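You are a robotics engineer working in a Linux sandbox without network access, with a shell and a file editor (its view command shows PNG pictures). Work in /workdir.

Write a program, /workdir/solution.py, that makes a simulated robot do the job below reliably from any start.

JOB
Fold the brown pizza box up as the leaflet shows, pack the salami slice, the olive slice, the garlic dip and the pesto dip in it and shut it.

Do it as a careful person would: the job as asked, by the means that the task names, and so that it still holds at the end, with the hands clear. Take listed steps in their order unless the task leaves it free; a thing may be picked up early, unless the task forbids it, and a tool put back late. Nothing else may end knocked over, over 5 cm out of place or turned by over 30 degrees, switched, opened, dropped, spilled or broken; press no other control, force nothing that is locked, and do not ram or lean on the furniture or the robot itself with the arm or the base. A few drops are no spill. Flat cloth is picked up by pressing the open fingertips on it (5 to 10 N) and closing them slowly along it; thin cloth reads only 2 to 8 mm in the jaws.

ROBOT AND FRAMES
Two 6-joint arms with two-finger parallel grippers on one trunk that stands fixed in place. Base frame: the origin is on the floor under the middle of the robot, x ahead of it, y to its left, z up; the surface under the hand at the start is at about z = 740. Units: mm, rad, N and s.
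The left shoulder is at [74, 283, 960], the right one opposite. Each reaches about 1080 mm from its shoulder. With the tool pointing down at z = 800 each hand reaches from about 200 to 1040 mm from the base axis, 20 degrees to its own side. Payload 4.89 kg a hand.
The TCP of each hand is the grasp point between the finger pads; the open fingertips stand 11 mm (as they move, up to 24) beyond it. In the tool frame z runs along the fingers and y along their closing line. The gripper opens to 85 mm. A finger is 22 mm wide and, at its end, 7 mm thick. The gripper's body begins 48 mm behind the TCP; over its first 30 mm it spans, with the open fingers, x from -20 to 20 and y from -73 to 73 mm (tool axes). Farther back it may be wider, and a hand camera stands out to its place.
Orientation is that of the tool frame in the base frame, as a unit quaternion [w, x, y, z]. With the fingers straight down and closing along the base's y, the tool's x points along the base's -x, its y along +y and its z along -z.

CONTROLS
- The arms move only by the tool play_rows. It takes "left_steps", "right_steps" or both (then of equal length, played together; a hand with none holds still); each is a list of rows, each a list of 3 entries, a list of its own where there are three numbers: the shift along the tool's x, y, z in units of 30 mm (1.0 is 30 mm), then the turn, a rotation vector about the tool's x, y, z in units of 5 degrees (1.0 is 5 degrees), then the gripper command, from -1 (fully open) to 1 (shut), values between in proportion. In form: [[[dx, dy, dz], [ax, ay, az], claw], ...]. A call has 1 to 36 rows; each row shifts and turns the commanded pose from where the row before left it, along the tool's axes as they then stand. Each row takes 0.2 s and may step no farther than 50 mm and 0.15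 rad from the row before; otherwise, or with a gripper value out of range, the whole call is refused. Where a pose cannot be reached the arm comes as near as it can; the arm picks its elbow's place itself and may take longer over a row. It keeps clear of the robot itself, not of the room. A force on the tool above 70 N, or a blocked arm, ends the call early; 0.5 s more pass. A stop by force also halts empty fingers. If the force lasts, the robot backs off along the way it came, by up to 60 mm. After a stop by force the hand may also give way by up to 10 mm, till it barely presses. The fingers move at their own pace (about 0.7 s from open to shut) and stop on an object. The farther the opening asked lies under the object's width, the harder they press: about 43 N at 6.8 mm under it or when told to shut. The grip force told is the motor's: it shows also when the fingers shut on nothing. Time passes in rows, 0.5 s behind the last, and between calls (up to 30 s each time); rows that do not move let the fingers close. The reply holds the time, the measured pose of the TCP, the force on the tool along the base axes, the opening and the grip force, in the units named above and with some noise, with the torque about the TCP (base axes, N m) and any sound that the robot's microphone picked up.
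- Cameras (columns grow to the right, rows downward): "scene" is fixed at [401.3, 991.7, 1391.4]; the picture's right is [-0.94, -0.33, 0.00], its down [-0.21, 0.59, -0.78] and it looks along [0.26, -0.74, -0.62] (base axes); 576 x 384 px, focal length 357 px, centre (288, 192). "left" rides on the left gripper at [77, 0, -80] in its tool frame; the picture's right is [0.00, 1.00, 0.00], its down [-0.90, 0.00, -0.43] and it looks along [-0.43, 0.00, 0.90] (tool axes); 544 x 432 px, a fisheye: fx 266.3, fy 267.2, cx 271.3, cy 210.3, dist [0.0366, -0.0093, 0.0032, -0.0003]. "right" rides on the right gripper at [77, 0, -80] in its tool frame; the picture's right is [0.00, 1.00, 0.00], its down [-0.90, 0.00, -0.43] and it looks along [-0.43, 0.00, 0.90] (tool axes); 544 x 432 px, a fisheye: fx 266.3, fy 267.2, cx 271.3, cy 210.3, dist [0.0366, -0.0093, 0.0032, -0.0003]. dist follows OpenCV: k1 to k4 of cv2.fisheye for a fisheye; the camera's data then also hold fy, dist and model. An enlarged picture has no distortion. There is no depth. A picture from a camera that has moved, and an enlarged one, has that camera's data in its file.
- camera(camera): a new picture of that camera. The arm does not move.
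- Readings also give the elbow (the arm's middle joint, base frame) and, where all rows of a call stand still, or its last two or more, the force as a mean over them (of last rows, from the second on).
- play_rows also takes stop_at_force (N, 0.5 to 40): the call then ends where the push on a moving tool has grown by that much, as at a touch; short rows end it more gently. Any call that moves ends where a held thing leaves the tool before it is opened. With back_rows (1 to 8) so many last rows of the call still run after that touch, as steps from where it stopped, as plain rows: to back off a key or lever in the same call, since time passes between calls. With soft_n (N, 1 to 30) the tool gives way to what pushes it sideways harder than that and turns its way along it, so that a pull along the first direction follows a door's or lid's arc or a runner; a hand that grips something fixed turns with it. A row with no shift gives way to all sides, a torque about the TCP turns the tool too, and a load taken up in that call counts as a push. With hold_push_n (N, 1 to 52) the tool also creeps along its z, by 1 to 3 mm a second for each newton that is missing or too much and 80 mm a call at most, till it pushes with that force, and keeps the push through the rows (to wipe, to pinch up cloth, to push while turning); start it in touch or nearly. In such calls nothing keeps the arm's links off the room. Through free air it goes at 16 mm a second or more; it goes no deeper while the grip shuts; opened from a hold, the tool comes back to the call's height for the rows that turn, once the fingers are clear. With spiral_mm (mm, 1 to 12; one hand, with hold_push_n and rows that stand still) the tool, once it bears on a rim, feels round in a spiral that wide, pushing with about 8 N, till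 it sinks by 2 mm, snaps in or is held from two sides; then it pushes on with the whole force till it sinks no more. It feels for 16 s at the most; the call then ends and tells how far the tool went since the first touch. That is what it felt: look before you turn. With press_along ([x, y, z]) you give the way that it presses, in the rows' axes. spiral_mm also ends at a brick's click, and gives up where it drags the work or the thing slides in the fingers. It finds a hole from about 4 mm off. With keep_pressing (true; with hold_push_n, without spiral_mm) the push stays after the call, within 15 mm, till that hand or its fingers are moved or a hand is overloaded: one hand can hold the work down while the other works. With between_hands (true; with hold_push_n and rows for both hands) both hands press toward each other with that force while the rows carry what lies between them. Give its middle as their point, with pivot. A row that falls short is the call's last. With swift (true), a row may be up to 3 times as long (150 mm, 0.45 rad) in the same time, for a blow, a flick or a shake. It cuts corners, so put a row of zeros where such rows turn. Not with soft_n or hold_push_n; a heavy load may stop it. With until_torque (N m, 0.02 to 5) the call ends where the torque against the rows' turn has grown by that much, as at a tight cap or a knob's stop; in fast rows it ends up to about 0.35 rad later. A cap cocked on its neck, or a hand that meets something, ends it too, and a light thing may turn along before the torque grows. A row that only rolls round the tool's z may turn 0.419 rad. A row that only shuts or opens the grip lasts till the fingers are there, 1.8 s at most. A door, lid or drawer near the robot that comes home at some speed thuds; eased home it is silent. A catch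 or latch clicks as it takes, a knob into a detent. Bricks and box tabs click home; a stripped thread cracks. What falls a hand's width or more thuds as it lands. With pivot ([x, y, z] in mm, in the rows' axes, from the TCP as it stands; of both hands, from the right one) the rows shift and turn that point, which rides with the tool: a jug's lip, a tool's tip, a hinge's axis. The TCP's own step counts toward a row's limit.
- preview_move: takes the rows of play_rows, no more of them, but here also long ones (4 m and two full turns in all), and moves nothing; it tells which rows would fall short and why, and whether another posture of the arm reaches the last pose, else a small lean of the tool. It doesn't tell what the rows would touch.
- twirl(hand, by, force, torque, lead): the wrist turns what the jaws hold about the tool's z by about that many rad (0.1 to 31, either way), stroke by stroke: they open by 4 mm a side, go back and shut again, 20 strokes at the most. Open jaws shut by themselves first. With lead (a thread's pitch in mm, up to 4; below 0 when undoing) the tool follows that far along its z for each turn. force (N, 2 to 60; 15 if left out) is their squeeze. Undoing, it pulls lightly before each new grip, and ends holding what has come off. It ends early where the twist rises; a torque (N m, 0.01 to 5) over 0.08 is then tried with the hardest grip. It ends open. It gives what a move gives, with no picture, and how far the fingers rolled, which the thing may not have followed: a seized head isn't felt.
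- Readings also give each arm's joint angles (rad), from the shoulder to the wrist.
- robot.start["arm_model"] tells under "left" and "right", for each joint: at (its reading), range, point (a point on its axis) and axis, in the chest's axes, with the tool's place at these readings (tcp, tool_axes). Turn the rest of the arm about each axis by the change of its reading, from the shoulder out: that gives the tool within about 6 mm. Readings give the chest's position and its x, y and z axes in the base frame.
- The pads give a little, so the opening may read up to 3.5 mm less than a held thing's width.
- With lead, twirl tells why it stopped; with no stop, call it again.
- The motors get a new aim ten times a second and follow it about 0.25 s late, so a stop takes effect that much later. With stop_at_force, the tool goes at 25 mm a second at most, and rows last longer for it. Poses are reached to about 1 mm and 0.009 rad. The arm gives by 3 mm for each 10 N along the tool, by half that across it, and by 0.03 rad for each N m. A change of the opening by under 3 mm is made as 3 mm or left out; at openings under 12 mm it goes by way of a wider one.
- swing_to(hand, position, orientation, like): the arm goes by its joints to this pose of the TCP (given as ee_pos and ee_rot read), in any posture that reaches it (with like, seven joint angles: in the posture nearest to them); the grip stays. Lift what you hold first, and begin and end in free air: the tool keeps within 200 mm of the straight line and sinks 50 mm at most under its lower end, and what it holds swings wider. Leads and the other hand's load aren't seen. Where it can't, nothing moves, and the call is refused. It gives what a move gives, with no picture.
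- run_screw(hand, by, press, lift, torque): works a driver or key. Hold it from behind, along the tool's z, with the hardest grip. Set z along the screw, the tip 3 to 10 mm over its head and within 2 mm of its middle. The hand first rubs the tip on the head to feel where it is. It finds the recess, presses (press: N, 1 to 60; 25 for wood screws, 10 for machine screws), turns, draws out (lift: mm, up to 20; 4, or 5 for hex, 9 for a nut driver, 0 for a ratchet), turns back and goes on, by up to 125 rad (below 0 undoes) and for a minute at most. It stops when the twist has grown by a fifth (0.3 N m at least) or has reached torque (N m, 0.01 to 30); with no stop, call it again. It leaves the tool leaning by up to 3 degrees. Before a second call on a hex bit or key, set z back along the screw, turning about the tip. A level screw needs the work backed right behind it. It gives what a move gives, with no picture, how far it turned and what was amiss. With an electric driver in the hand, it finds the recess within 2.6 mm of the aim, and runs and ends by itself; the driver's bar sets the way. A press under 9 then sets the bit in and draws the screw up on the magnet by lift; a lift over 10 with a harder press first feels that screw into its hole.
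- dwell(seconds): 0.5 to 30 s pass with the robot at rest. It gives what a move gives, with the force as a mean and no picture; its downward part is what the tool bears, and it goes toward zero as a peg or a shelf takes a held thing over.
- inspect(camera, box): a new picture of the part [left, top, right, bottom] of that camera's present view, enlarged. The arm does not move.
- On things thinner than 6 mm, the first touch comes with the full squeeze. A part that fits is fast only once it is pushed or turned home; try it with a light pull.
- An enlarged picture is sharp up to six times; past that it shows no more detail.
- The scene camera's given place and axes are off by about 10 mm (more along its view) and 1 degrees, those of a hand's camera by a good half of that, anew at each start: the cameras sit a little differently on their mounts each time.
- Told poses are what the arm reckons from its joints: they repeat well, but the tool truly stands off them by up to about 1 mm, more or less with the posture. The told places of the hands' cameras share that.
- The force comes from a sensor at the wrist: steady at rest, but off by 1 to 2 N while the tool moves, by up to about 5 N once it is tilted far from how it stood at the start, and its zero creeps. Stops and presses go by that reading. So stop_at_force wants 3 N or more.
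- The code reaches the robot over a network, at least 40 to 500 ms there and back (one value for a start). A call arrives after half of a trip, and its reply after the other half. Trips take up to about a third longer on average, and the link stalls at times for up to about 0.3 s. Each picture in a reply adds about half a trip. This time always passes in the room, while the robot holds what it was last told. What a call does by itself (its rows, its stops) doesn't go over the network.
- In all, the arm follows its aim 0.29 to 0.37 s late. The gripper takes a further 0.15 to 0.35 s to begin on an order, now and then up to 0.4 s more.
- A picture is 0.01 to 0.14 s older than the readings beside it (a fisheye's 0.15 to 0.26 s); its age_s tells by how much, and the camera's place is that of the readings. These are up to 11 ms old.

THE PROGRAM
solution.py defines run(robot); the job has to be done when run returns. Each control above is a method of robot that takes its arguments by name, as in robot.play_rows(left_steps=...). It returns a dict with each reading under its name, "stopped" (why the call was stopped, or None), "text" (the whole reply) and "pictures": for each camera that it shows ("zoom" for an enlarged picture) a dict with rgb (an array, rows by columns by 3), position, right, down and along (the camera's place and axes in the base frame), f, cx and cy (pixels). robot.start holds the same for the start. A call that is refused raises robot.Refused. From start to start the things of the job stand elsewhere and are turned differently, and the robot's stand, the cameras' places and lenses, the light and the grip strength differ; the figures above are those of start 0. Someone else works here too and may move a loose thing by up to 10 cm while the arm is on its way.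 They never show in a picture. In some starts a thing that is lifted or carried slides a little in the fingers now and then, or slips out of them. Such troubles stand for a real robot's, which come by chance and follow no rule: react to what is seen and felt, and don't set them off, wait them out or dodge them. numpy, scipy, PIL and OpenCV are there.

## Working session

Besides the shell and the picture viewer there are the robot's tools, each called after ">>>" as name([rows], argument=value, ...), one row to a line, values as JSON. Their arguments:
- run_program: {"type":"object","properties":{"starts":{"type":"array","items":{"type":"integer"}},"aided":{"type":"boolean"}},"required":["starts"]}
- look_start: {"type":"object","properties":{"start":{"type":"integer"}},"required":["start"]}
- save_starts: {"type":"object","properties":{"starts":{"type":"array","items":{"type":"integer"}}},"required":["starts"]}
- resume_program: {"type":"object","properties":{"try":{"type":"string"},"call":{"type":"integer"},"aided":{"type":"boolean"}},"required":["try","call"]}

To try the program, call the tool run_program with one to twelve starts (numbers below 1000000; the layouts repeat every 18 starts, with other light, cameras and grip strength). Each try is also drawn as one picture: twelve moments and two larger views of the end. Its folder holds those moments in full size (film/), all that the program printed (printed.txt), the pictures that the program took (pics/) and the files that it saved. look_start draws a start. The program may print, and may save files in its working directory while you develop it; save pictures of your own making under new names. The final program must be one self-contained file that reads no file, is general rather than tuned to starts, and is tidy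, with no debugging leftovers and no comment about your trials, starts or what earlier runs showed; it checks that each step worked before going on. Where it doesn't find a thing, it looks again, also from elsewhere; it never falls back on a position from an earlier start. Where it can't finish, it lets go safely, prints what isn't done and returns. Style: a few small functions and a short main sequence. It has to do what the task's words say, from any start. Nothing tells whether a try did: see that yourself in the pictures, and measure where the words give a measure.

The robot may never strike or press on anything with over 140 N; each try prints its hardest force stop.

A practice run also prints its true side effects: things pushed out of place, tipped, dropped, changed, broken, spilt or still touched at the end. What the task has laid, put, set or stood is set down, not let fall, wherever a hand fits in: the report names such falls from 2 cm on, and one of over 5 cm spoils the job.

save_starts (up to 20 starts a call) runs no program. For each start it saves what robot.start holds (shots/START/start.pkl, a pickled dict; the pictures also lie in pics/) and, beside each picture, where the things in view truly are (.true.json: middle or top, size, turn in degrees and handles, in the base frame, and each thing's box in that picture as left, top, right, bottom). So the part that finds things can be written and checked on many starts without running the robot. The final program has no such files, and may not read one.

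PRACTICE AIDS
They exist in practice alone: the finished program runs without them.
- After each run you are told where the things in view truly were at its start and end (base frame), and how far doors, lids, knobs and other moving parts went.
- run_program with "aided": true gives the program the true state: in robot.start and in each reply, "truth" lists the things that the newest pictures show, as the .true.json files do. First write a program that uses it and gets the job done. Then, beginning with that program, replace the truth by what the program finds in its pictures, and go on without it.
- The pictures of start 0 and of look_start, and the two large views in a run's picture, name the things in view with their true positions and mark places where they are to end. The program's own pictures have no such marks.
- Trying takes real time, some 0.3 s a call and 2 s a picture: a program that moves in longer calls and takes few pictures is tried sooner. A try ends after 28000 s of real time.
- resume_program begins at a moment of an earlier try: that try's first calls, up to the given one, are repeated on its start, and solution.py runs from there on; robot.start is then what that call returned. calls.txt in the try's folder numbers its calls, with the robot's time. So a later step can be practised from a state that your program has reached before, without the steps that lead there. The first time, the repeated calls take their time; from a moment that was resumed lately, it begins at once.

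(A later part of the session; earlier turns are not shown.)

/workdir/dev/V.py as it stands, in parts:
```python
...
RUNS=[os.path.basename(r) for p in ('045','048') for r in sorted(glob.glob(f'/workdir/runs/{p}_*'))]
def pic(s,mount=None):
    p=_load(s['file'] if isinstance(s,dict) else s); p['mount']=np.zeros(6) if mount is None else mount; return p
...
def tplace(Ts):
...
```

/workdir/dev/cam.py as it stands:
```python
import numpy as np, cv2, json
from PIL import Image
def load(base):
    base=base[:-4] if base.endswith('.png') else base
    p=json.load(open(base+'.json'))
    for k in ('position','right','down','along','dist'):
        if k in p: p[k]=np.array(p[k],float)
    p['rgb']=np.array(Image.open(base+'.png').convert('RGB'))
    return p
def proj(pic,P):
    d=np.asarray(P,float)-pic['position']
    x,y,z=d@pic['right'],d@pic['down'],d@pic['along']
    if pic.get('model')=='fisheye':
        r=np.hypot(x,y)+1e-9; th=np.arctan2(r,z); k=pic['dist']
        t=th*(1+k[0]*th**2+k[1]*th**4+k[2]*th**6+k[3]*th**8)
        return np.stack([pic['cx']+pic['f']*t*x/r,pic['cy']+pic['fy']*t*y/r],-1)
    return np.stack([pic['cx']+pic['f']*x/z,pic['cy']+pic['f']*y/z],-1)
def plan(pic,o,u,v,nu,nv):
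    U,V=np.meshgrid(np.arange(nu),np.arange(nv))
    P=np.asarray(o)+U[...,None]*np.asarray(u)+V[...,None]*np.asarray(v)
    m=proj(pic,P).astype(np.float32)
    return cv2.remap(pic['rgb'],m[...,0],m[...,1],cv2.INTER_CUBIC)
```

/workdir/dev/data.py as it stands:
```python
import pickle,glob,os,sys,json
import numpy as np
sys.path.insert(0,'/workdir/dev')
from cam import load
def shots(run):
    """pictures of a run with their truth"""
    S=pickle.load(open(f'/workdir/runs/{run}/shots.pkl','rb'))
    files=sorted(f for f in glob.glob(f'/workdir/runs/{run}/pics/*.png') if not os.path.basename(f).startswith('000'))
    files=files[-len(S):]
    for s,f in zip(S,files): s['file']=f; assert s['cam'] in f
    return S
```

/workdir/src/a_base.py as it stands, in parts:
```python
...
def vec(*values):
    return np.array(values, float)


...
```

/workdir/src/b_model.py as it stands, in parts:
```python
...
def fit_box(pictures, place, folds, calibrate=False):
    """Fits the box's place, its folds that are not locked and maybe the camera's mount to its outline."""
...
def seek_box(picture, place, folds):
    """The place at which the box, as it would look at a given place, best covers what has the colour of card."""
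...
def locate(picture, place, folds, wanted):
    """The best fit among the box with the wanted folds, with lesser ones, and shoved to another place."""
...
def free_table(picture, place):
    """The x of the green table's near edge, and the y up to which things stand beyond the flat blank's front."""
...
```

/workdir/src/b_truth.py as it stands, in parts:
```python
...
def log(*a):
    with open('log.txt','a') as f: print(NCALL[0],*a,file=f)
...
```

```bash
cd /workdir; cat src/c_steps.py
```

```text
# ---------------------------------------------------------------- placing the blank

def drag(bot, goal):
    """Slides the flat blank toward a place with one fingertip of each hand."""
    poses = {LEFT: tips_at(vec(-30, 200, 3), rot('z', -90) @ DOWN, 0),
             RIGHT: tips_at(vec(-60, -130, 3), rot('z', 10) @ rot('y', -25) @ DOWN, 0)}
    for hand in HANDS:
        bot.go(hand, moved(poses[hand], z=80), moved(poses[hand], z=10))
        bot.touch(hand, 20, 4)
    rows = {}
    for hand in HANDS:
        way = carried(bot, moved(bot.pose(hand), z=-4), goal, np.r_[0, 0, np.linspace(0, 1, 14), 1])
        rows[hand] = bot.rows(hand, way + [moved(way[-1], z=z) for z in (10, 40, 80, 120)], 50, .15)
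    bot.play(rows)
    bot.place = goal.copy()


def carried(bot, pose, goal, shares):
    """The poses of a hand that rides on the box while the box goes to the goal."""
    shift, turn = rot('z', -bot.place[2]) @ vec(*(goal - bot.place)[:2], 0), goal[2] - bot.place[2]
    return [(rot('z', turn * s) @ pose[0] + shift * s, rot('z', turn * s) @ pose[1], pose[2]) for s in shares]


def place_blank(bot):
    """Brings the blank square to the table's edge, where both hands reach all round it."""
    edge, limit = survey(bot)
    goal = vec(edge + 105, max(limit + 238, 140), 0)
    for _ in range(5):
        miss = np.abs(goal - bot.place)
        if miss[:2].max() < 5 and miss[2] < 1.5:
            return
        drag(bot, vec(goal[0], max(goal[1], bot.place[1]), 0) if miss[2] > 8 else goal)
        find_blank(bot)
    raise Unfinished('the blank could not be brought within reach')


# ---------------------------------------------------------------- folding the tray

def under_edge(bot, hand, pose_at):
    """Sets an open finger on the table beside a flat edge; returns the fingertip's height there."""
    pose = pose_at(0)
    bot.go(hand, moved(pose, z=80), moved(pose, z=7))
    bot.touch(hand, 9, 3)
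    return bot.pose(hand)[0][2] - pose[0][2] - 1.5


def fold_side(bot, side):
    """Pushes on the edge of a side until it rises, and bends it over until the crease has set."""
    axes = rot('y', 4 * side) @ rot('z', -90) @ DOWN

    def at(angle, radius, z=0):
        return tips_at(vec(side * (91.5 + radius * cos(angle)), 15, radius * sin(angle) + z), axes, OPEN, side)

    floor = under_edge(bot, LEFT, lambda z: at(0, 53, z))
    angles = 3, 7, 12, 18, 25, 32, *range(40, 141, 10), 147
    bot.path(LEFT, [at(0, radius, floor) for radius in (49, 46, 43, 42.5)]
             + [at(a, np.interp(a, [30, 60, 90], [42.5, 42, 40])) for a in angles])
    bot.dwell(12)
    bot.path(LEFT, [at(a, 41) for a in (130, 110, 90, 70)] + [at(70, 41, 60)])


def fold_ear(bot, hand, side, end):
    """Sweeps an ear of a standing side inward with the shut fingers."""
    axes = rot('x', 35 if (side, end) == (FAR, FRONT) else 0) @ DOWN

    def at(angle):
        outward, along = vec(side * cos(angle), end * sin(angle), 0), vec(-side * sin(angle), end * cos(angle), 0)
        thickness = np.abs(outward @ axes[:, :2]) @ [11, 7] + 1.5
        return tips_at(vec(side * 92.5, end * 93.3, 10) + 42 * along + thickness * outward, axes, 0)

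    bot.go(hand, moved(at(-22), z=65))
    bot.path(hand, [at(a) for a in (-22, *range(-10, 141, 10), 142)])
    bot.dwell(12)
    bot.path(hand, [at(a) for a in range(127, 55, -15)] + [moved(at(60), z=70)])


def outer_tip(y, z, tilt, opening=OPEN, end=FRONT):
    """The pose with the tip of the finger that is nearer that end of the blank at (y, z)."""
    return tips_at(vec(0, y, z), rot('x', -end * tilt) @ DOWN, opening, end)


def astride(z, opening):
    """The pose with one finger on either side of the front wall."""
    return tips_at(vec(0, -93, z), DOWN, opening)


def crease_wall_top(bot):
    """Lifts the front panel by its edge and pushes on, so that it buckles at the top of the wall."""
    def at(angle):
        radius = 104 - np.interp(angle, [3, 8, 17, 25], [5.5, 4.5, 4, 6])
        tilt = np.interp(angle, [1.5, 5, 12, 20], [4, 12, 30, 45])
        return outer_tip(-96.5 - radius * cos(angle), radius * sin(angle) - .5, tilt)

    floor = under_edge(bot, RIGHT, lambda z: outer_tip(-206, z, 4))
    bot.path(RIGHT, [outer_tip(y, floor, 4) for y in (-201, -198, -195.5, -195)]
             + [at(a) for a in (1.5, 3, 5, 8, 11, 14, 17, 20, 22.5)]
             + [outer_tip(*p) for p in ((-185, 40.5, 45), (-180, 42, 45), (-174, 43, 45), (-166, 43, 38),
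                                        (-156, 43, 28), (-144, 43, 18), (-130, 40, 10))], turn=.07)
    bot.path(RIGHT, [outer_tip(-146, 35, 6), outer_tip(-153, 20, 4)]
             + [outer_tip(y, floor, 4) for y in (-153, -147, -143.5, -142.5)], step=10)


def standing(angle):
    """The pose with the right hand's outer finger behind the front wall as that rises."""
    radius = np.interp(angle, [40, 90], [46, 38])
    y = -96.5 - radius * cos(angle) - np.interp(angle, [40, 90], [0, 2])
    return outer_tip(y, radius * sin(angle), np.interp(angle, [30, 90], [4, 30]))


def roll_wall(bot, first):
    """Stands the front wall up, rolls the inner wall over the ears and pinches until its tabs are in."""
    bot.path(RIGHT, [standing(a) for a in (3, 7, 12, 18, 25, 32, 40, 50, 60, 70, 80, 90) if a >= first]
             + [outer_tip(-99, 37, 66)])
    rolling = (37, 64, 45), (36, 45, 37), (36, 27, 31), (35, 4, 27), (26, 0, 24)
    bot.path(RIGHT, [outer_tip(-99, *p) for p in rolling], step=2.5, turn=.05)
    for _ in range(4):
        bot.path(RIGHT, [outer_tip(-99, 13, 0, 23)] * 2, step=2.5)
        bot.path(RIGHT, [outer_tip(-99, 17, 0, 13)], step=1.2)
        bot.path(RIGHT, [astride(17, 0)] * 14)
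        note(bot, 'pinch', bot.opening(RIGHT))
        if bot.opening(RIGHT) < 10.8:
            break
    draw_tabs_down(bot)


def draw_tabs_down(bot):
    """Lowers the fingers that pinch the front wall, which drags the tabs into their slots, and lets go."""
    bot.path(RIGHT, [astride(9, 0)] * 6, step=1.5)
    bot.path(RIGHT, [astride(11, 40)] * 4 + [astride(75, 40)])


def seat_front(bot):
    """Presses on the top of the front wall so that its tabs sit in their slots; returns its height."""
    pose = tips_at(vec(0, -90, 60), rot('x', 5) @ rot('z', -90) @ DOWN, 0)
    bot.go(RIGHT, moved(pose, z=20), pose)
    bot.touch(RIGHT, 15, 4)
    bot.stay(RIGHT, 10, hold_push_n=45)
    height = 60 + bot.to_box((*bot.reading(RIGHT), 0))[0][2] - pose[0][2]
    note(bot, 'seat', height)
    bot.rise(RIGHT, 120)
    return height


def turn_tray(bot, goal):
    """Takes the tray by its front wall and slides it to the goal."""
    bot.go(RIGHT, astride(80, 36))
    bot.path(RIGHT, [astride(28, opening) for opening in (36, 25, 15, 3, 3, 3)])
    note(bot, 'wall', bot.opening(RIGHT))
    way = carried(bot, bot.pose(RIGHT), goal, np.linspace(0, 1, 9))
    bot.path(RIGHT, way + [jaws(way[-1], 36)] * 4 + [jaws(moved(way[-1], z=70), 36)])
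    bot.place = goal.copy()


# ---------------------------------------------------------------- folding the lid

def raise_lid(bot):
    """Gets a finger under the flap where that overhangs the table and lifts lid and back wall as one plate."""
    def at(angle, radius=None):
        radius = radius or np.interp(angle, [14, 30], [263, 251.5])
        tilt = np.interp(angle, [0, 8, 30, 98], [35, 45, 45, -3])
        y, z = 96.5 + radius * cos(angle) + 1.5 * sin(angle), radius * sin(angle) - .5
        return moved(outer_tip(y, z, tilt, end=BACK), x=-45)

    bot.go(LEFT, moved(at(-3, 283), z=120), moved(at(-3, 283), z=40))
    bot.path(LEFT, [at(-3, 283)] + [at(a) for a in (-3, -1, 1, 3, 5, 8, 11, 14, *range(20, 99, 6))], step=30)
    bot.dwell(12)
    bot.path(LEFT, [at(a) for a in (90, 80, 70, 60, 50, 44)]
             + [moved(outer_tip(327, 222, 35, end=BACK), x=-45), outer_tip(330, 330, 20, end=BACK)])


def lid_axes(angle):
    """The directions up the raised lid and out of its inner face."""
    return vec(0, cos(angle), sin(angle)), vec(0, -sin(angle), cos(angle))


def fold_wing(bot, side):
    """Turns a wing up between the fingers, then pinches it against the lid until the crease has set."""
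    def at(lid, angle, reach, opening, slant):
        up, inward = lid_axes(lid)
        out = vec(side, 0, 0) * cos(angle) + inward * sin(angle)
        axes = tool_axes(side * (up * sin(slant) - out * cos(slant)), -up * cos(slant) - out * sin(slant))
        return tips_at(vec(side * 87, 96.5, 1.5) + 195.5 * up + reach * out, axes, opening)

    def fork(angle, opening=0):
        return at(40, angle, 30, opening, 25)

    def pinch(angle, wider=0, out=0):
        half = (180 - angle) / 2
        return at(43, -half, 10 + out - 27 * cos(half), 54 * sin(half) + 3 / cos(half) + wider, 30)

    bot.go(LEFT, (vec(0, 380, 290), rot('x', -45) @ rot('z', -90) @ DOWN, 70),
           drawn_back(fork(0, 70), 90), drawn_back(fork(0, 70), 45))
    bot.path(LEFT, [fork(0, opening) for opening in (70, 55, 40, 25, 10, 0, 0, 0)])
    note(bot, 'fork', bot.opening(LEFT))
    bot.path(LEFT, [fork(a) for a in np.r_[5:121:7.5, 125]])
    bot.dwell(6)
    bot.path(LEFT, [fork(a) for a in np.r_[118:65:-7.5]] + [fork(68, 30)] * 3 + [drawn_back(fork(68, 30), 55)])
    bot.path(LEFT, [drawn_back(pinch(67, 16, 40), 55), pinch(67, 16, 40)])
    bot.path(LEFT, [pinch(67, 12, 6), pinch(67)], step=6)
    bot.path(LEFT, [pinch(a) for a in np.r_[75:121:7.5, 127:163:7, [163] * 4]])
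    bot.dwell(12)
    bot.path(LEFT, [pinch(a) for a in range(153, 85, -12)] + [pinch(90, 12, 35), drawn_back(pinch(90, 12, 35), 60)])


def fold_flap(bot):
    """Turns the flap up between the fingers until the crease has set."""
    up, inward = lid_axes(40)

    def fork(angle, opening=0):
        out, near = up * cos(angle) + inward * sin(angle), vec(NEAR, 0, 0)
        axes = tool_axes(near * cos(35) - out * sin(35), -out * cos(35) - near * sin(35))
        return tips_at(vec(0, 96.5, 1.5) + 233 * up + 17 * out, axes, opening)

    bot.go(LEFT, drawn_back(fork(0, 70), 110), drawn_back(fork(0, 70), 50))
    bot.path(LEFT, [fork(0, opening) for opening in (70, 55, 40, 25, 10, 0, 0, 0)])
    note(bot, 'fork', bot.opening(LEFT))
    bot.path(LEFT, [fork(a) for a in np.r_[5:113:7, 113]])
    bot.dwell(10)
    bot.path(LEFT, [fork(a) for a in np.r_[106:64:-7]] + [fork(65, 30)] * 3 + [drawn_back(fork(65, 30), 70)])


# ---------------------------------------------------------------- packing

def within_reach(pose):
    """Whether the right arm gets to a pose in the base frame with its elbow still a little bent."""
    return np.linalg.norm((pose[0] - 255 * pose[1][:, 2])[:2] - [60, -420]) < 905


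def grasp(food, foot, heading, lean):
    """The pose in which the right hand holds a thing that stands on the point foot."""
    axes = rot('z', heading) @ rot('y', -lean) @ DOWN
    beyond = (food.grip_z - food.tip_z) / cos(lean)
    return tips_at(foot + vec(0, 0, food.grip_z) + axes[:, 2] * beyond, axes, food.width)


def plan_grasp(bot, food, foot, yaw):
    """A heading and a lean of the hand that serve both to take a thing and to set it down."""
    bearing = np.degrees(np.arctan2(foot[1] + 420, foot[0] - 60))
    headings = [bearing] if food.round else sorted(((yaw + k - bearing + 180) % 360 - 180 + bearing for k in (0, 180)),
                                                    key=lambda heading: abs(heading - bearing))
    for lean in 15, 20, 24, 28:
        for heading in headings:
            if (within_reach(grasp(food, foot, heading, lean))
                    and within_reach(bot.to_base(grasp(food, vec(*food.place, 3), 0, lean)))):
                return heading, lean
    return None


def pull_closer(bot, foot, yaw):
    """Hooks the fingertips behind a slice that lies too far out and draws it sideways toward the robot."""
    heading = (yaw + 180) % 180 - 90
    out = vec(cos(heading), sin(heading), 0)
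    pose = tips_at(foot + 46 * out + vec(0, 0, 12.5), rot('z', heading) @ rot('y', -35) @ DOWN, 30)
    bot.go(RIGHT, moved(bot.to_box(pose), z=70), moved(bot.to_box(pose), z=25))
    if not bot.touch(RIGHT, 25, 4):
        bot.path(RIGHT, [bot.to_box(moved(pose, *(-distance * out))) for distance in (90, 82)], step=8)
    bot.rise(RIGHT, 120)


def take(bot, food):
    """Picks a thing up; returns the lean of the hand, or None where it has not got hold of it."""
    foot, yaw = find_food(bot, food)
    plan = plan_grasp(bot, food, foot, yaw)
    if plan is None:
        return pull_closer(bot, foot, yaw)
    pose = jaws(bot.to_box(grasp(food, foot, *plan)), food.width + 16)
    bot.go(RIGHT, moved(pose, z=110), moved(pose, z=32))
    extra_look(bot, RIGHT, 'low')
    if np.linalg.norm(vec(*SEEN[food.name]['centre'][:2]) - foot[:2]) > 4 or bot.touch(RIGHT, 30, 4):
        return bot.rise(RIGHT, 120)
    bot.path(RIGHT, [jaws(pose, food.width + 4)] * 3 + [jaws(pose, food.squeeze)] * 4)
    note(bot, 'grip', bot.opening(RIGHT), bot.last['right_grasp_force'])
    pose = jaws(pose, food.squeeze)
    bot.path(RIGHT, [moved(pose, z=15), moved(pose, z=52)], step=15)
    extra_look(bot, RIGHT, 'lifted')
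    if SEEN[food.name]['centre'][2] < 790:
        return bot.rise(RIGHT, 120)
    return plan[1]


def pack_one(bot, food):
    """Takes one thing from the board and sets it down at its place in the box."""
    for _ in range(5):
        lean = take(bot, food)
        if lean:
            break
    else:
        raise Unfinished(f'the {food.name} could not be picked up')
    pose = jaws(grasp(food, vec(*food.place, 3), 0, lean), food.squeeze)
    bot.path(RIGHT, [moved(pose, z=59)], step=25)
    note(bot, 'carried', bot.opening(RIGHT), bot.last['right_grasp_force'])
    extra_look(bot, RIGHT, 'over')
    extra_look(bot, LEFT, 'watch')
    bot.path(RIGHT, [moved(pose, z=6)], step=20)
    bot.touch(RIGHT, 7, 3)
    bot.stay(RIGHT, 4, food.width + 7)
    bot.rise(RIGHT, 130)


def pack(bot):
    bot.go(LEFT, (vec(35, 250, 330), rot('x', -25) @ DOWN, OPEN))
    overview(bot)
    order = FOODS
    t = SEEN[FOODS[0].name]; foot, yaw = vec(*t['centre'][:2], 750), t['yaw']
    if plan_grasp(bot, FOODS[0], foot, yaw) is None:
        order = FOODS[1], FOODS[0], *FOODS[2:]
    for food in order:
        pack_one(bot, food)
        extra_look(bot, RIGHT, 'packed')


# ---------------------------------------------------------------- shutting

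def pressing(point, normal, tilt=62, opening=50):
    """The pose with the left hand's inner finger on the outer face of card through a point (y, z)."""
    across, back = vec(cos(tilt), -sin(tilt)), vec(sin(tilt), cos(tilt))
    depth = min((a * across + b * back) @ normal for a, b in ((0, 0), (-6.5, 0), (-13, 6.5)))
    return tips_at(vec(0, *(point + normal * (1.5 - depth))), rot('x', -tilt) @ DOWN, opening, -1)


def behind_lid(angle, distance):
    """Pushes on the lid while it is still in line with the back wall."""
    return pressing(vec(96.5, 1.5) + distance * vec(cos(angle), sin(angle)), vec(sin(angle), -cos(angle)))


def on_lid(slope, distance=36, tilt=62, opening=50):
    """Pushes on the lid while it stands open by slope on the upright back wall."""
    point = vec(96.5, 51.5) + distance * vec(-cos(slope), sin(slope))
    return pressing(point, vec(sin(slope), cos(slope)), tilt, opening)


def on_lid_and_wall(slope):
    """Pushes on the lid with one finger while the other keeps the back wall upright."""
    tilt, opening = min(62, slope + 17), np.interp(slope, [16, 45], [66, 50])
    for distance in np.arange(34, 80, .25):
        pose = on_lid(slope, distance, tilt, opening)
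        if (pose[0] + pose[1] @ vec(0, opening / 2, tip_length(opening)))[1] <= 98:
            break
    return pose


def fence(y, z):
    """The pose with the flanks of the right hand's fingertips at (y, z), facing the front wall."""
    axes = rot('x', 30) @ rot('z', 90) @ DOWN
    return tips_at(vec(0, y, z) + 11 * axes[:, 0], axes, 50)


def tucking(slope, flap, radius=28, wider=0):
    """The pose with the right hand's fingers on lid and flap, bending the flap in to that angle."""
    half, axes = (180 - flap) / 2, rot('x', flap / 2 - slope) @ DOWN
    crease = vec(0, 96.5 - 183 * cos(slope), 51.5 + 183 * sin(slope))
    opening = 2 * (radius * sin(half) + 1.5 * cos(half)) + wider
    return tips_at(crease + axes[:, 2] * (radius * cos(half) - 1.5 * sin(half)), axes, opening)


def shut_lid(bot):
    """The left hand swings the lid over while the right one braces the box and then tucks the flap in."""
    bot.go(RIGHT, fence(-125, 120), fence(-110, 30))
    bot.path(RIGHT, [fence(-94, 30)], step=4)
    start = behind_lid(26, 215)
    bot.go(LEFT, (vec(0, 400, 300), *start[1:]), drawn_back(start, 60))
    bot.path(LEFT, [behind_lid(a, np.interp(a, [50, 88], [215, 88])) for a in np.arange(26, 89, 3.1)]
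             + [on_lid(slope) for slope in range(88, 47, -4)])
    bot.path(LEFT, [on_lid_and_wall(slope) for slope in range(45, 23, -3)])
    bot.path(RIGHT, [fence(-150, 110), drawn_back(tucking(24, 65, wider=14), 55)])
    bot.path(RIGHT, [drawn_back(tucking(24, 65, wider=14), 10), tucking(22, 65)], step=6)
    bot.path(RIGHT, [tucking(22, flap) for flap in (70, 75, 80, 85, 90, 95, 100, 105, 108, 108, 108)]
             + [tucking(slope, 108) for slope in (20, 18, 16, 14, 12, 10.5, 10.5, 10.5)]
             + [tucking(9, 100, 25), tucking(7, 92, 20), tucking(5, 88, 14)])
    axes = rot('x', 20) @ DOWN
    bot.path(RIGHT, [moved(bot.pose(RIGHT), z=25), tips_at(vec(0, -55, 85), axes, 0)])
    bot.path(RIGHT, [tips_at(vec(0, -55, 54), axes, 0)], step=4)
    note(bot, 'pressed')
    bot.path(LEFT, [moved(bot.pose(LEFT), y=30, z=40), moved(bot.pose(LEFT), y=90, z=190)])
    bot.path(RIGHT, [moved(bot.pose(RIGHT), y=-30, z=100)])


# ---------------------------------------------------------------- the job

def fold_tray(bot):
    calibrate(bot)
    park(bot, LEFT)
    hold(bot, RIGHT, -35, 30)
    look(bot, LEFT)
    for side in NEAR, FAR:
        fold_side(bot, side)
        look(bot, LEFT, f'side{side}')
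    park(bot, LEFT)
    park(bot, RIGHT)
    hold(bot, LEFT, 50, 50)
    look(bot, RIGHT)
    for side in NEAR, FAR:
        fold_ear(bot, RIGHT, side, FRONT)
        look(bot, RIGHT, f'ear{side}')
    crease_wall_top(bot)
    roll_wall(bot, 0)
    seat_front(bot)
    look(bot, RIGHT, 'seated')
    bot.rise(LEFT, 170)
    look(bot, LEFT)


def fold_lid(bot):
    x, y, _ = bot.place
    turn_tray(bot, vec(x - 6, max(y - 82, np.interp(x, [605, 755], [170, 135])), np.interp(x, [605, 755], [14, 20])))
    look(bot, LEFT)
    hold(bot, RIGHT, -35, 50)
    look(bot, LEFT)
    for side in NEAR, FAR:
        fold_ear(bot, LEFT, side, BACK)
        look(bot, LEFT, f'bear{side}')
    raise_lid(bot)
    look(bot, LEFT, 'raised', True)
    if bot.place[0] < 640:
        bot.rise(RIGHT, 120)
        turn_tray(bot, vec(655, *bot.place[1:]))
        hold(bot, RIGHT, -35, 50)
        look(bot, LEFT, 'raised', True)
    for side in NEAR, FAR:
        fold_wing(bot, side)
        look(bot, LEFT, f'wing{side}', True)
    fold_flap(bot)
    look(bot, LEFT, 'flap', True)
    bot.rise(RIGHT, 170)


def run(robot):
    bot = Bot(robot)
    try:
        place_blank(bot)
        fold_tray(bot)
        fold_lid(bot)
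        pack(bot)
        park(bot, RIGHT)
        look(bot, LEFT, 'full', True)
        shut_lid(bot)
        park(bot, RIGHT)
        bot.dwell(10)
        look(bot, LEFT, 'shut', True)
    except Unfinished as reason:
        print('Not done:', reason)
```

```bash
cd /workdir; cat src/b_truth.py; cat dev/V.py
```

```text
import pickle, collections
Food = collections.namedtuple('Food', 'name width squeeze grip_z tip_z round place')
FOODS = (Food('salami slice', 50, 45.5, 9, 4.5, False, (-27, -35)), Food('olive slice', 50, 45.5, 9, 4.5, False, (-27, 38)),
         Food('garlic dip', 44, 39, 24, 12, True, (53, -35)), Food('pesto dip', 44, 39, 24, 12, True, (53, 38)))
SH={'left side':'LS','right side':'RS','left front ear':'LFE','right front ear':'RFE','left back ear':'LBE','right back ear':'RBE','front wall':'FW','wall top':'WT','inner wall':'IW','back wall':'BW','lid':'LID','left lid wing':'LW','right lid wing':'RW','lid flap':'FL'}
NCALL=[0]; SEEN={}; SHOTS=[]
def log(*a):
    with open('log.txt','a') as f: print(NCALL[0],*a,file=f)
def fmt(v): return '('+' '.join(f'{x:.1f}' for x in v)+')'
def note(bot,*a): log('NOTE',*[round(x,1) if isinstance(x,float) else x for x in a])
_play=Bot.play
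def play(self,rows,**o):
    import sys
    NCALL[0]+=1
    try: return _play(self,rows,**o)
    finally:
        f=sys._getframe(1)
        while f.f_code.co_name in ('path','go','touch','stay','rise','under_edge'): f=f.f_back
        h=list(rows)[0]; L=self.last
        e=' '.join(l for l in L['text'].split('\n') if not l.startswith(('time','left_','right_','chest','left joints','right joints')))
        if 'by as much as was asked' in e: e='TOUCH'
        m=self.to_box((*self.reading(h),0))[0]
        log(f.f_code.co_name,h[0],fmt(m),'d',fmt(m-self.pose(h)[0]),'F',fmt(self.force(h)),'op',self.opening(h),'|',fmt(self.force(LEFT if h==RIGHT else RIGHT)),e[:220])
Bot.play=play
_dwell=Bot.dwell
def dwell(self,s):
    NCALL[0]+=1; _dwell(self,s); log('dwell',fmt(self.force(LEFT)),fmt(self.force(RIGHT)))
Bot.dwell=dwell
def shot(bot,cam,tag):
    NCALL[0]+=1; r=bot.robot.camera(camera=cam)
    T={t['name'].replace('brown pizza box','').strip():t for t in r.get('truth',[])}
    SEEN.update(T)
    SHOTS.append(dict(n=NCALL[0],cam=cam,tag=tag,truth=T,place=bot.place.copy(),tcp={h:bot.reading(h) for h in HANDS},op={h:bot.opening(h) for h in HANDS}))
    pickle.dump(SHOTS,open('shots.pkl','wb'))
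    log('T',tag,' '.join(sorted(f"{SH[n]}={t['now']:.0f}" for n,t in T.items() if n in SH and abs(t['now'])>1.5)))
    return T
def true_place(bot,T):
    if '' not in T: log('no box in truth'); return
    M={'':(0,0),'front wall':(0,-96.5),'back wall':(0,96.5),'left side':(-91.5,-0.5),'right side':(91.5,-0.5)}
    yaw=T['']['yaw']
    if abs(T.get('back wall',{'now':9})['now'])<3: M['lid']=(0,146.5); M['lid flap']=(0,329.5)
    A=np.array([M[k] for k in M if k in T],float); P=np.array([T[k].get('pivot',T[k].get('centre'))[:2] for k in M if k in T])
    if len(A)>2:
        a=(A-A.mean(0))@[1,1j]; p=(P-P.mean(0))@[1,1j]; yaw=np.degrees(np.angle((p*a.conj()).sum()))
    bot.place=vec(*(P.mean(0)-rot('z',yaw)[:2,:2]@A.mean(0)),yaw); log('   at',fmt(bot.place))
def extra_look(bot,hand,tag): shot(bot,hand,tag)
def look(bot,hand,tag='',high=False):
    bot.rise(hand,130) if bot.pose(hand)[0][2]<100 else None
    if high: p=vec(35,110,300)
    else: p=vec(10,150,220) if hand==LEFT else vec(10,-140,200)
    q=bot.pose(hand)
    way=[(vec(*q[0][:2],max(q[0][2],p[2]-30)),q[1],q[2])] if high else []
    bot.go(hand,*way,(p,DOWN,OPEN)); true_place(bot,shot(bot,hand,tag))
def find_blank(bot):
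    bot.go(LEFT,(vec(-10,90,260),rot('z',-bot.place[2])@DOWN,OPEN)); true_place(bot,shot(bot,LEFT,'blank'))
LAY=[(662,275,500),(809,128,650),(755,115,600),(716,199,550),(730,234,550),(804,150,650),(700,134,550),(743,178,600),(774,219,600),(826,96,650),(634,182,500),(745,134,600),(814,304,650),(695,210,550),(681,118,550),(813,68,650),(747,289,550),(636,145,500)]
def survey(bot):
    T={t['name'].replace('brown pizza box','').strip():t for t in bot.robot.start['truth']}; SEEN.update(T)
    true_place(bot,T); edge=min(LAY,key=lambda l:np.hypot(*(bot.place[:2]-l[:2])))[2]
    find_blank(bot); bot.edge=edge
    bot.go(RIGHT,bot.to_box((vec(edge+70,bot.place[1]-300,TABLE_Z+260),DOWN,OPEN))); shot(bot,RIGHT,'survey')
    s,o=[vec(*SEEN[k]['centre'][:2]) for k in ('salami slice','olive slice')]
    u=(o-s)/np.linalg.norm(o-s); v=vec(-u[1],u[0]); c=s+u*93
    P=np.array([c+u*a+v*b for a in np.linspace(-135,135,28) for b in np.linspace(-62,62,13)])
    lim=P[np.abs(P[:,0]-edge-105)<125][:,1]; lim=lim.max() if len(lim) else -200
    log('edge',edge,'limit',lim)
    return edge,lim
def calibrate(bot):
    for hand,y,rolls in ((LEFT,110,(90,0,-90)),(RIGHT,-110,(-90,0,90))):
        park(bot,LEFT if hand==RIGHT else RIGHT)
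        for r in rolls:
            bot.go(hand,(vec(0,y,220),rot('z',r)@DOWN,OPEN)); true_place(bot,shot(bot,hand,f'cal{r}'))
def overview(bot):
    for x in (70,250):
        bot.go(RIGHT,bot.to_box((vec(bot.edge+x,bot.place[1]-330,TABLE_Z+240),rot('y',-8)@DOWN,OPEN))); shot(bot,RIGHT,'overview')
def find_food(bot,food):
    c=vec(*SEEN[food.name]['centre'][:2]); b=np.degrees(np.arctan2(c[1]+420,c[0]-60))
    axes=rot('z',b)@rot('y',-15)@DOWN
    bot.go(RIGHT,bot.to_box((vec(*c,TABLE_Z+10)-axes[:,2]*160,axes,OPEN)))
    T=shot(bot,RIGHT,'food'); t=T[food.name]
    log('food',food.name,t['centre'],t['yaw'],t['tilt'])
    return vec(*t['centre'][:2],t['foot_top_z'][0]),t['yaw']
import sys,glob,time; sys.path.insert(0,'/workdir/dev')
from data import *; from mont import mont
from cam import load as _load
for f in ('a_base','b_model','b_see'):
    if os.path.exists(f'/workdir/src/{f}.py'): exec(compile(open(f'/workdir/src/{f}.py').read(),f,'exec'))
RUNS=[os.path.basename(r) for p in ('045','048') for r in sorted(glob.glob(f'/workdir/runs/{p}_*'))]
def pic(s,mount=None):
    p=_load(s['file'] if isinstance(s,dict) else s); p['mount']=np.zeros(6) if mount is None else mount; return p
TN={'left side':'near side','right side':'far side','left front ear':'near front ear','right front ear':'far front ear','left back ear':'near back ear','right back ear':'far back ear','front wall':'front wall','wall top':'wall top','inner wall':'inner wall','back wall':'back wall','lid':'lid','left lid wing':'near wing','right lid wing':'far wing','lid flap':'flap'}
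def tfolds(T): return {TN[k]:t['now'] for k,t in T.items() if k in TN}
def tplace(Ts):
    if isinstance(Ts,dict): Ts=[Ts]
    A=[];P=[]
    for T in Ts:
        M={'':(0,0),'front wall':(0,-96.5),'back wall':(0,96.5),'left side':(-91.5,-0.25),'right side':(91.5,-0.25)}
        if abs(T.get('back wall',{'now':9})['now'])<3: M['lid']=(0,146.5); M['lid flap']=(0,329.5)
        if abs(T.get('front wall',{'now':9})['now'])<3: M['wall top']=(0,-146.5); M['inner wall']=(0,-153.5)
        for k in M:
            if k in T: A.append(M[k]); P.append(T[k].get('pivot',T[k].get('centre'))[:2])
    A=np.array(A,float);P=np.array(P,float)
    if len(A)<3: return None
    a=(A-A.mean(0))@[1,1j]; p=(P-P.mean(0))@[1,1j]; yaw=np.degrees(np.angle((p*a.conj()).sum()))
    return vec(*(P.mean(0)-rot('z',yaw)[:2,:2]@A.mean(0)),yaw)
def draw(p,place,folds,edges=None,k=2):
    im=cv2.resize(p['rgb'],None,fx=k,fy=k,interpolation=cv2.INTER_CUBIC)
    n,pt,px,nr=silhouette(p,place,folds)
    for q in px: cv2.circle(im,tuple(np.int32((q*k+(k-1)/2)*16)),12,(0,0,255),-1,shift=4)
    if edges is not None:
        for q in edges[3]: cv2.circle(im,tuple(np.int32((q*k+(k-1)/2)*16)),12,(255,0,0),-1,shift=4)
    return im
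def save(ims,cols,out='dev/m.png'):
    from PIL import Image
    h=max(i.shape[0] for i in ims); w=max(i.shape[1] for i in ims); M=np.zeros((h*((len(ims)+cols-1)//cols),w*cols,3),np.uint8)
    for k,i in enumerate(ims): M[k//cols*h:k//cols*h+i.shape[0],k%cols*w:k%cols*w+i.shape[1]]=np.clip(i if i.ndim==3 else i[...,None],0,255)
    Image.fromarray(M).save(out)
np.set_printoptions(precision=2,suppress=True,linewidth=170)
```

```bash
cd /workdir; cat dev/v10.py dev/par.sh dev/sum.py dev/g1.py dev/data.py dev/cam.py; ls runs | tail -30
```

```text
exec(open('dev/V.py').read())
import pickle,collections
M=pickle.load(open('dev/mounts.pkl','rb'))
rng=np.random.default_rng(0)
STEP={'side-1':{'near side':82},'side1':{'far side':82},'ear-1':{'near front ear':85},'ear1':{'far front ear':85},'seated':TRAY,
 'bear-1':{'near back ear':85},'bear1':{'far back ear':85},'raised':{'back wall':37.5,'lid':1},'wing-1':{'near wing':93},'wing1':{'far wing':93},'flap':{'flap':66},'shut':SHUT}
_f=fit_box; SC=[]
def fit_box(*a,**k):
    r=_f(*a,**k); SC.append(r.score); return r
D=collections.defaultdict(list)
for r in RUNS[int(sys.argv[1])::2]:
    if (r,'left') not in M or r=='045_start0': continue
    folds={}; last=''; place=None
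    for i,s in enumerate(shots(r)):
        tag=s['tag']
        if tag.startswith('cal'): last='cal'
        if not last or tag.startswith('cal') or tag not in ('','full',*STEP): continue
        name=tag or last+'+'; last=name; want=STEP.get(tag,{}); tp=tplace(s['truth']); known=tp is not None
        if not known: tp=place
        SC.clear(); t=time.time()
        fit=locate(pic(s,M[r,s['cam']][1]),tp+rng.normal(0,1,3)*[3,3,.7],folds,want)
        dev=max([fit.folds[k]-a for k,a in want.items()],key=abs,default=0)
        if not fit.good or abs(dev)>9 or known and np.abs(fit.place-tp).max()>2.8 or fit.score!=SC[0]: print(r,i,name,fit.good,'dev %.0f'%dev,fit.place-tp,np.array(SC),{k:v for k,v in tfolds(s['truth']).items() if k in want})
        else: D[name].append([*(fit.place-tp),dev,SC[0],SC[0]-max(SC[1:-1],default=0),time.time()-t])
        if not fit.good: break
        folds,place=fit.folds,fit.place
pickle.dump(dict(D),open(f'dev/D{sys.argv[1]}.pkl','wb'))
(OMP_NUM_THREADS=1 python $1 0 > dev/o0.txt 2>&1 &  OMP_NUM_THREADS=1 python $1 1 > dev/o1.txt 2>&1; wait); cut -c1-${2:-170} dev/o0.txt dev/o1.txt
import pickle,numpy as np
np.set_printoptions(precision=2,suppress=True,linewidth=170)
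A,B=[pickle.load(open(f'dev/D{k}.pkl','rb')) for k in (0,1)]
for k in A: v=np.array(A[k]+B.get(k,[])); print(k,len(v),'mean',v[:,:4].mean(0),'sd',v[:,:4].std(0),'min',v[:,4:6].min(0))
exec(open('dev/V.py').read())
import json
LAY=[(662,275,500),(809,128,650),(755,115,600),(716,199,550),(730,234,550),(804,150,650),(700,134,550),(743,178,600),(774,219,600),(826,96,650),(634,182,500),(745,134,600),(814,304,650),(695,210,550),(681,118,550),(813,68,650),(747,289,550),(636,145,500)]
for k in range(18):
    f=f'shots/{k}/pics/000_left.png'; p=pic(f); T={t['name'].replace('brown pizza box','').strip():t for t in json.load(open(f[:-4]+'.true.json'))['things']}
    tp=tplace(T); t=time.time(); g,sc=guess_blank(p); t=time.time()-t
    pl,_,_,n,tot,res,e=fit_box([p],g,{},reaches=(16,8,4,3))
    print(k,p['position'],g-tp,'%.3f'%sc,pl-tp,n,tot,'%.1fs'%t)
ims=[]
for r in RUNS:
    S=shots(r); p=pic(S[0]); tp=tplace(S[0]['truth']); g,sc=guess_blank(p)
    pl,_,_,n,tot,res,e=fit_box([p],g,{},reaches=(16,8,4,3))
    edge,lim,bare=free_table(p,pl); L=[l.split() for l in open(f'runs/{r}/log.txt') if ' edge ' in l][0]
    print(r,pl-tp,n,tot,'edge %.0f'%(edge-float(L[2])),'limit %.0f %.0f'%(lim,lim-float(L[4])))
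    rgb,_=plan_view(p,vec(*pl[:2],740),460,2); rgb[bare]=rgb[bare]*.5+[0,0,127]; ims.append(rgb[100:380])
save(ims[:20],4)
import pickle,glob,os,sys,json
import numpy as np
sys.path.insert(0,'/workdir/dev')
from cam import load
def shots(run):
    """pictures of a run with their truth"""
    S=pickle.load(open(f'/workdir/runs/{run}/shots.pkl','rb'))
    files=sorted(f for f in glob.glob(f'/workdir/runs/{run}/pics/*.png') if not os.path.basename(f).startswith('000'))
    files=files[-len(S):]
    for s,f in zip(S,files): s['file']=f; assert s['cam'] in f
    return S
import numpy as np, cv2, json
from PIL import Image
def load(base):
    base=base[:-4] if base.endswith('.png') else base
    p=json.load(open(base+'.json'))
    for k in ('position','right','down','along','dist'):
        if k in p: p[k]=np.array(p[k],float)
    p['rgb']=np.array(Image.open(base+'.png').convert('RGB'))
    return p
def proj(pic,P):
    d=np.asarray(P,float)-pic['position']
    x,y,z=d@pic['right'],d@pic['down'],d@pic['along']
    if pic.get('model')=='fisheye':
        r=np.hypot(x,y)+1e-9; th=np.arctan2(r,z); k=pic['dist']
        t=th*(1+k[0]*th**2+k[1]*th**4+k[2]*th**6+k[3]*th**8)
        return np.stack([pic['cx']+pic['f']*t*x/r,pic['cy']+pic['fy']*t*y/r],-1)
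    return np.stack([pic['cx']+pic['f']*x/z,pic['cy']+pic['f']*y/z],-1)
def plan(pic,o,u,v,nu,nv):
    U,V=np.meshgrid(np.arange(nu),np.arange(nv))
    P=np.asarray(o)+U[...,None]*np.asarray(u)+V[...,None]*np.asarray(v)
    m=proj(pic,P).astype(np.float32)
    return cv2.remap(pic['rgb'],m[...,0],m[...,1],cv2.INTER_CUBIC)
043_start12
043_start15
043_start8
044_start15
045_start0
045_start1
045_start10
045_start14
045_start15
045_start17
045_start3
045_start8
046_start0
047_start15
048_start11
048_start13
048_start16
048_start18
048_start2
048_start28
048_start35
048_start4
048_start5
048_start6
048_start7
048_start9
049_start4
050_start18
051_start18
052_start18
```

View /workdir/start0/pics/000_scene.png

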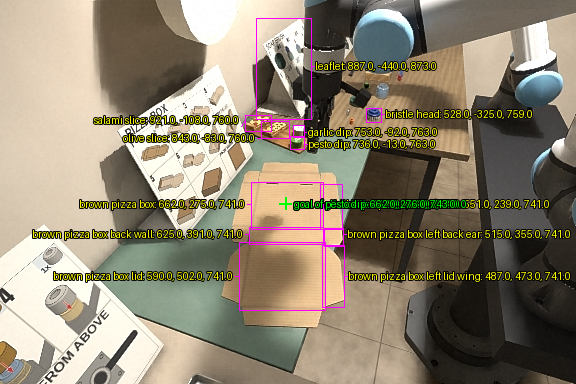

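View /workdir/start0/pics/000_left.png

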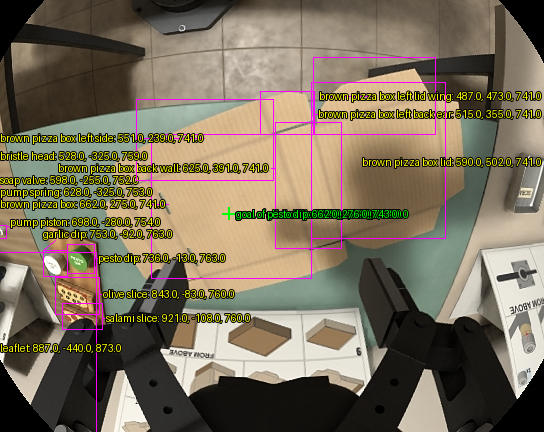

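```bash
cd /workdir; cat > dev/g2.py <<'E'
exec(open('dev/V.py').read())
import json
for k in range(18):
    f=f'shots/{k}/pics/000_left.png'; p=pic(f); T={t['name'].replace('brown pizza box','').strip():t for t in json.load(open(f[:-4]+'.true.json'))['things']}
    tp=tplace(T); t=time.time(); g0=vec(p['position'][0]+60,p['position'][1]-85,0); g=seek_box(p,g0,{}); t=time.time()-t
    fit=fit_box([p],g,{})
    print(k,p['position'],g0-tp,g-tp,fit.place-tp,fit.score,fit.good,'%.1fs'%t)
for r in RUNS:
    S=shots(r); p=pic(S[0]); tp=tplace(S[0]['truth']); 
    fit=locate(p,tp+[10,-10,3],{},{})
    edge,lim=free_table(p,fit.place); L=[l.split() for l in open(f'runs/{r}/log.txt') if ' edge ' in l][0]
    print(r,fit.place-tp,fit.score,fit.good,'edge %.0f'%(edge-float(L[2])),'limit %.0f %.0f'%(lim,lim-float(L[4])))
E
python dev/g2.py
```

```text
0 [ 494.7  337.7 1084. ] [-107.42  -22.09  -17.56] [7.58 2.91 0.44] [7.25 1.43 0.78] 320 True 0.1s
1 [ 569.1  207.3 1065.3] [-180.01   -5.55   -1.89] [ -5.01 -10.55  -1.89] [-8.38 -6.4  -0.36] 277 True 0.1s
2 [ 508.4  154.2 1082.1] [-186.18  -46.02    9.26] [ 8.82 -1.02  0.26] [ 6.84 -0.33  0.66] 284 True 0.1s
3 [ 538.1  184.8 1126.9] [-117.77  -98.79   -0.07] [ 2.23 -3.79 -0.07] [ 2.01 -0.65 -0.22] 430 True 0.1s
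4 [ 565.7  283.3 1131.5] [-104.43  -36.08    2.97] [-4.43 -6.08 -0.03] [-4.69 -6.95  0.25] 17 True 0.2s
5 [ 457.3  170.3 1135.6] [-286.68  -64.65    5.89] [ 3.32 -9.65  2.89] [-1.34 -6.13  0.52] 189 True 0.2s
6 [ 469.4  125.4 1074.8] [-170.85  -93.18  -22.12] [ 4.15 -8.18 -1.12] [-0.29 -4.82 -0.69] 461 True 0.1s
7 [ 449.6  191.6 1056.6] [-233.48  -71.5     3.67] [21.52  8.5   3.67] [ 7.89  4.98 -0.02] -121 False 0.1s
8 [ 518.   261.5 1071.6] [-195.91  -42.56  -10.61] [4.09 2.44 1.39] [1.52 1.63 0.85] 405 True 0.1s
9 [ 606.4  262.5 1136.9] [-159.73   81.36    9.43] [ 0.27 11.36  0.43] [-1.76  7.66 -0.14] 545 True 0.1s
10 [ 635.3  274.4 1077.3] [61.53  7.09 -8.66] [-8.47 -7.91  0.34] [-10.14  -5.76  -0.29] 419 True 0.1s
11 [ 556.5  173.8 1089.2] [-128.33  -45.47  -13.41] [ -3.33 -10.47  -1.41] [-6.89 -7.57 -0.44] 434 True 0.1s
12 [ 464.   377.4 1075.6] [-290.38  -11.89  -32.93] [-5.38 -6.89  0.07] [-4.58 -6.61 -0.53] 205 True 0.1s
13 [ 519.7  297.8 1067.3] [-115.18    3.07  -13.74] [-0.18 -1.93  1.26] [-3.84 -3.35  0.48] 402 True 0.2s
14 [ 558.3  200.5 1056.9] [-62.34  -3.06  -2.88] [2.66 1.94 0.12] [-6.11  3.33  0.08] 4 True 0.1s
15 [ 519.2  202.4 1147.1] [-233.49   49.59  -19.07] [ 1.51 -0.41  1.93] [ 0.59 -0.15  0.36] 152 True 0.1s
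16 [ 516.   325.6 1071.6] [-171.02  -48.88   -4.05] [-1.02 -3.88 -1.05] [ 1.54 -1.43  0.06] 160 True 0.1s
17 [ 466.9  135.2 1079.3] [-109.3   -95.     10.37] [0.7  5.   1.37] [0.85 8.09 0.34] 100 True 0.1s
045_start0 [9.44 1.56 0.64] 147 True edge 10 limit 27 6
045_start1 [-11.11  -6.28  -0.5 ] 30 True edge -12 limit -119 -20
045_start10 [-9.7  -6.06 -0.18] 505 True edge -10 limit -76 -5
045_start14 [-6.98  3.09  0.11] 8 True edge -6 limit -136 -16
045_start15 [ 4.01 -0.11  0.37] 12 True edge 5 limit -182 7
045_start17 [2.92 4.46 0.38] 262 True edge 3 limit -122 11
045_start3 [ 3.01 -1.03 -0.34] 448 True edge 3 limit -72 2
045_start8 [ 3.13 -0.4   0.87] 559 True edge 1 limit -63 -4
048_start11 [-8.23 -7.18 -0.6 ] 114 True edge -9 limit -119 -16
048_start13 [-3.11 -3.62  0.38] 433 True edge -4 limit -112 -11
048_start16 [ 1.95 -2.3  -0.13] 570 True edge 3 limit 19 -7
048_start18 [ 9.26 -3.96 -0.04] 503 True edge 9 limit 11 -10
048_start2 [ 5.87 -2.56  0.47] 459 True edge 4 limit -155 -9
048_start28 [-0.65  2.37 -0.25] 61 True edge 1 limit -75 -5
048_start35 [-1.73 -4.51 -0.09] 109 True edge -2 limit -147 -14
048_start4 [-2.56 -5.14  0.26] 17 True edge 2 limit -15 -0
048_start5 [ 1.64 -7.88 -0.08] 574 True edge 4 limit -116 -11
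048_start6 [-1.35 -3.83 -0.84] 466 True edge -3 limit -124 -8
048_start7 [ 4.29 -0.95  0.26] 95 True edge 5 limit -99 -10
048_start9 [ 0.28  6.83 -0.17] 608 True edge 1 limit -117 1
```

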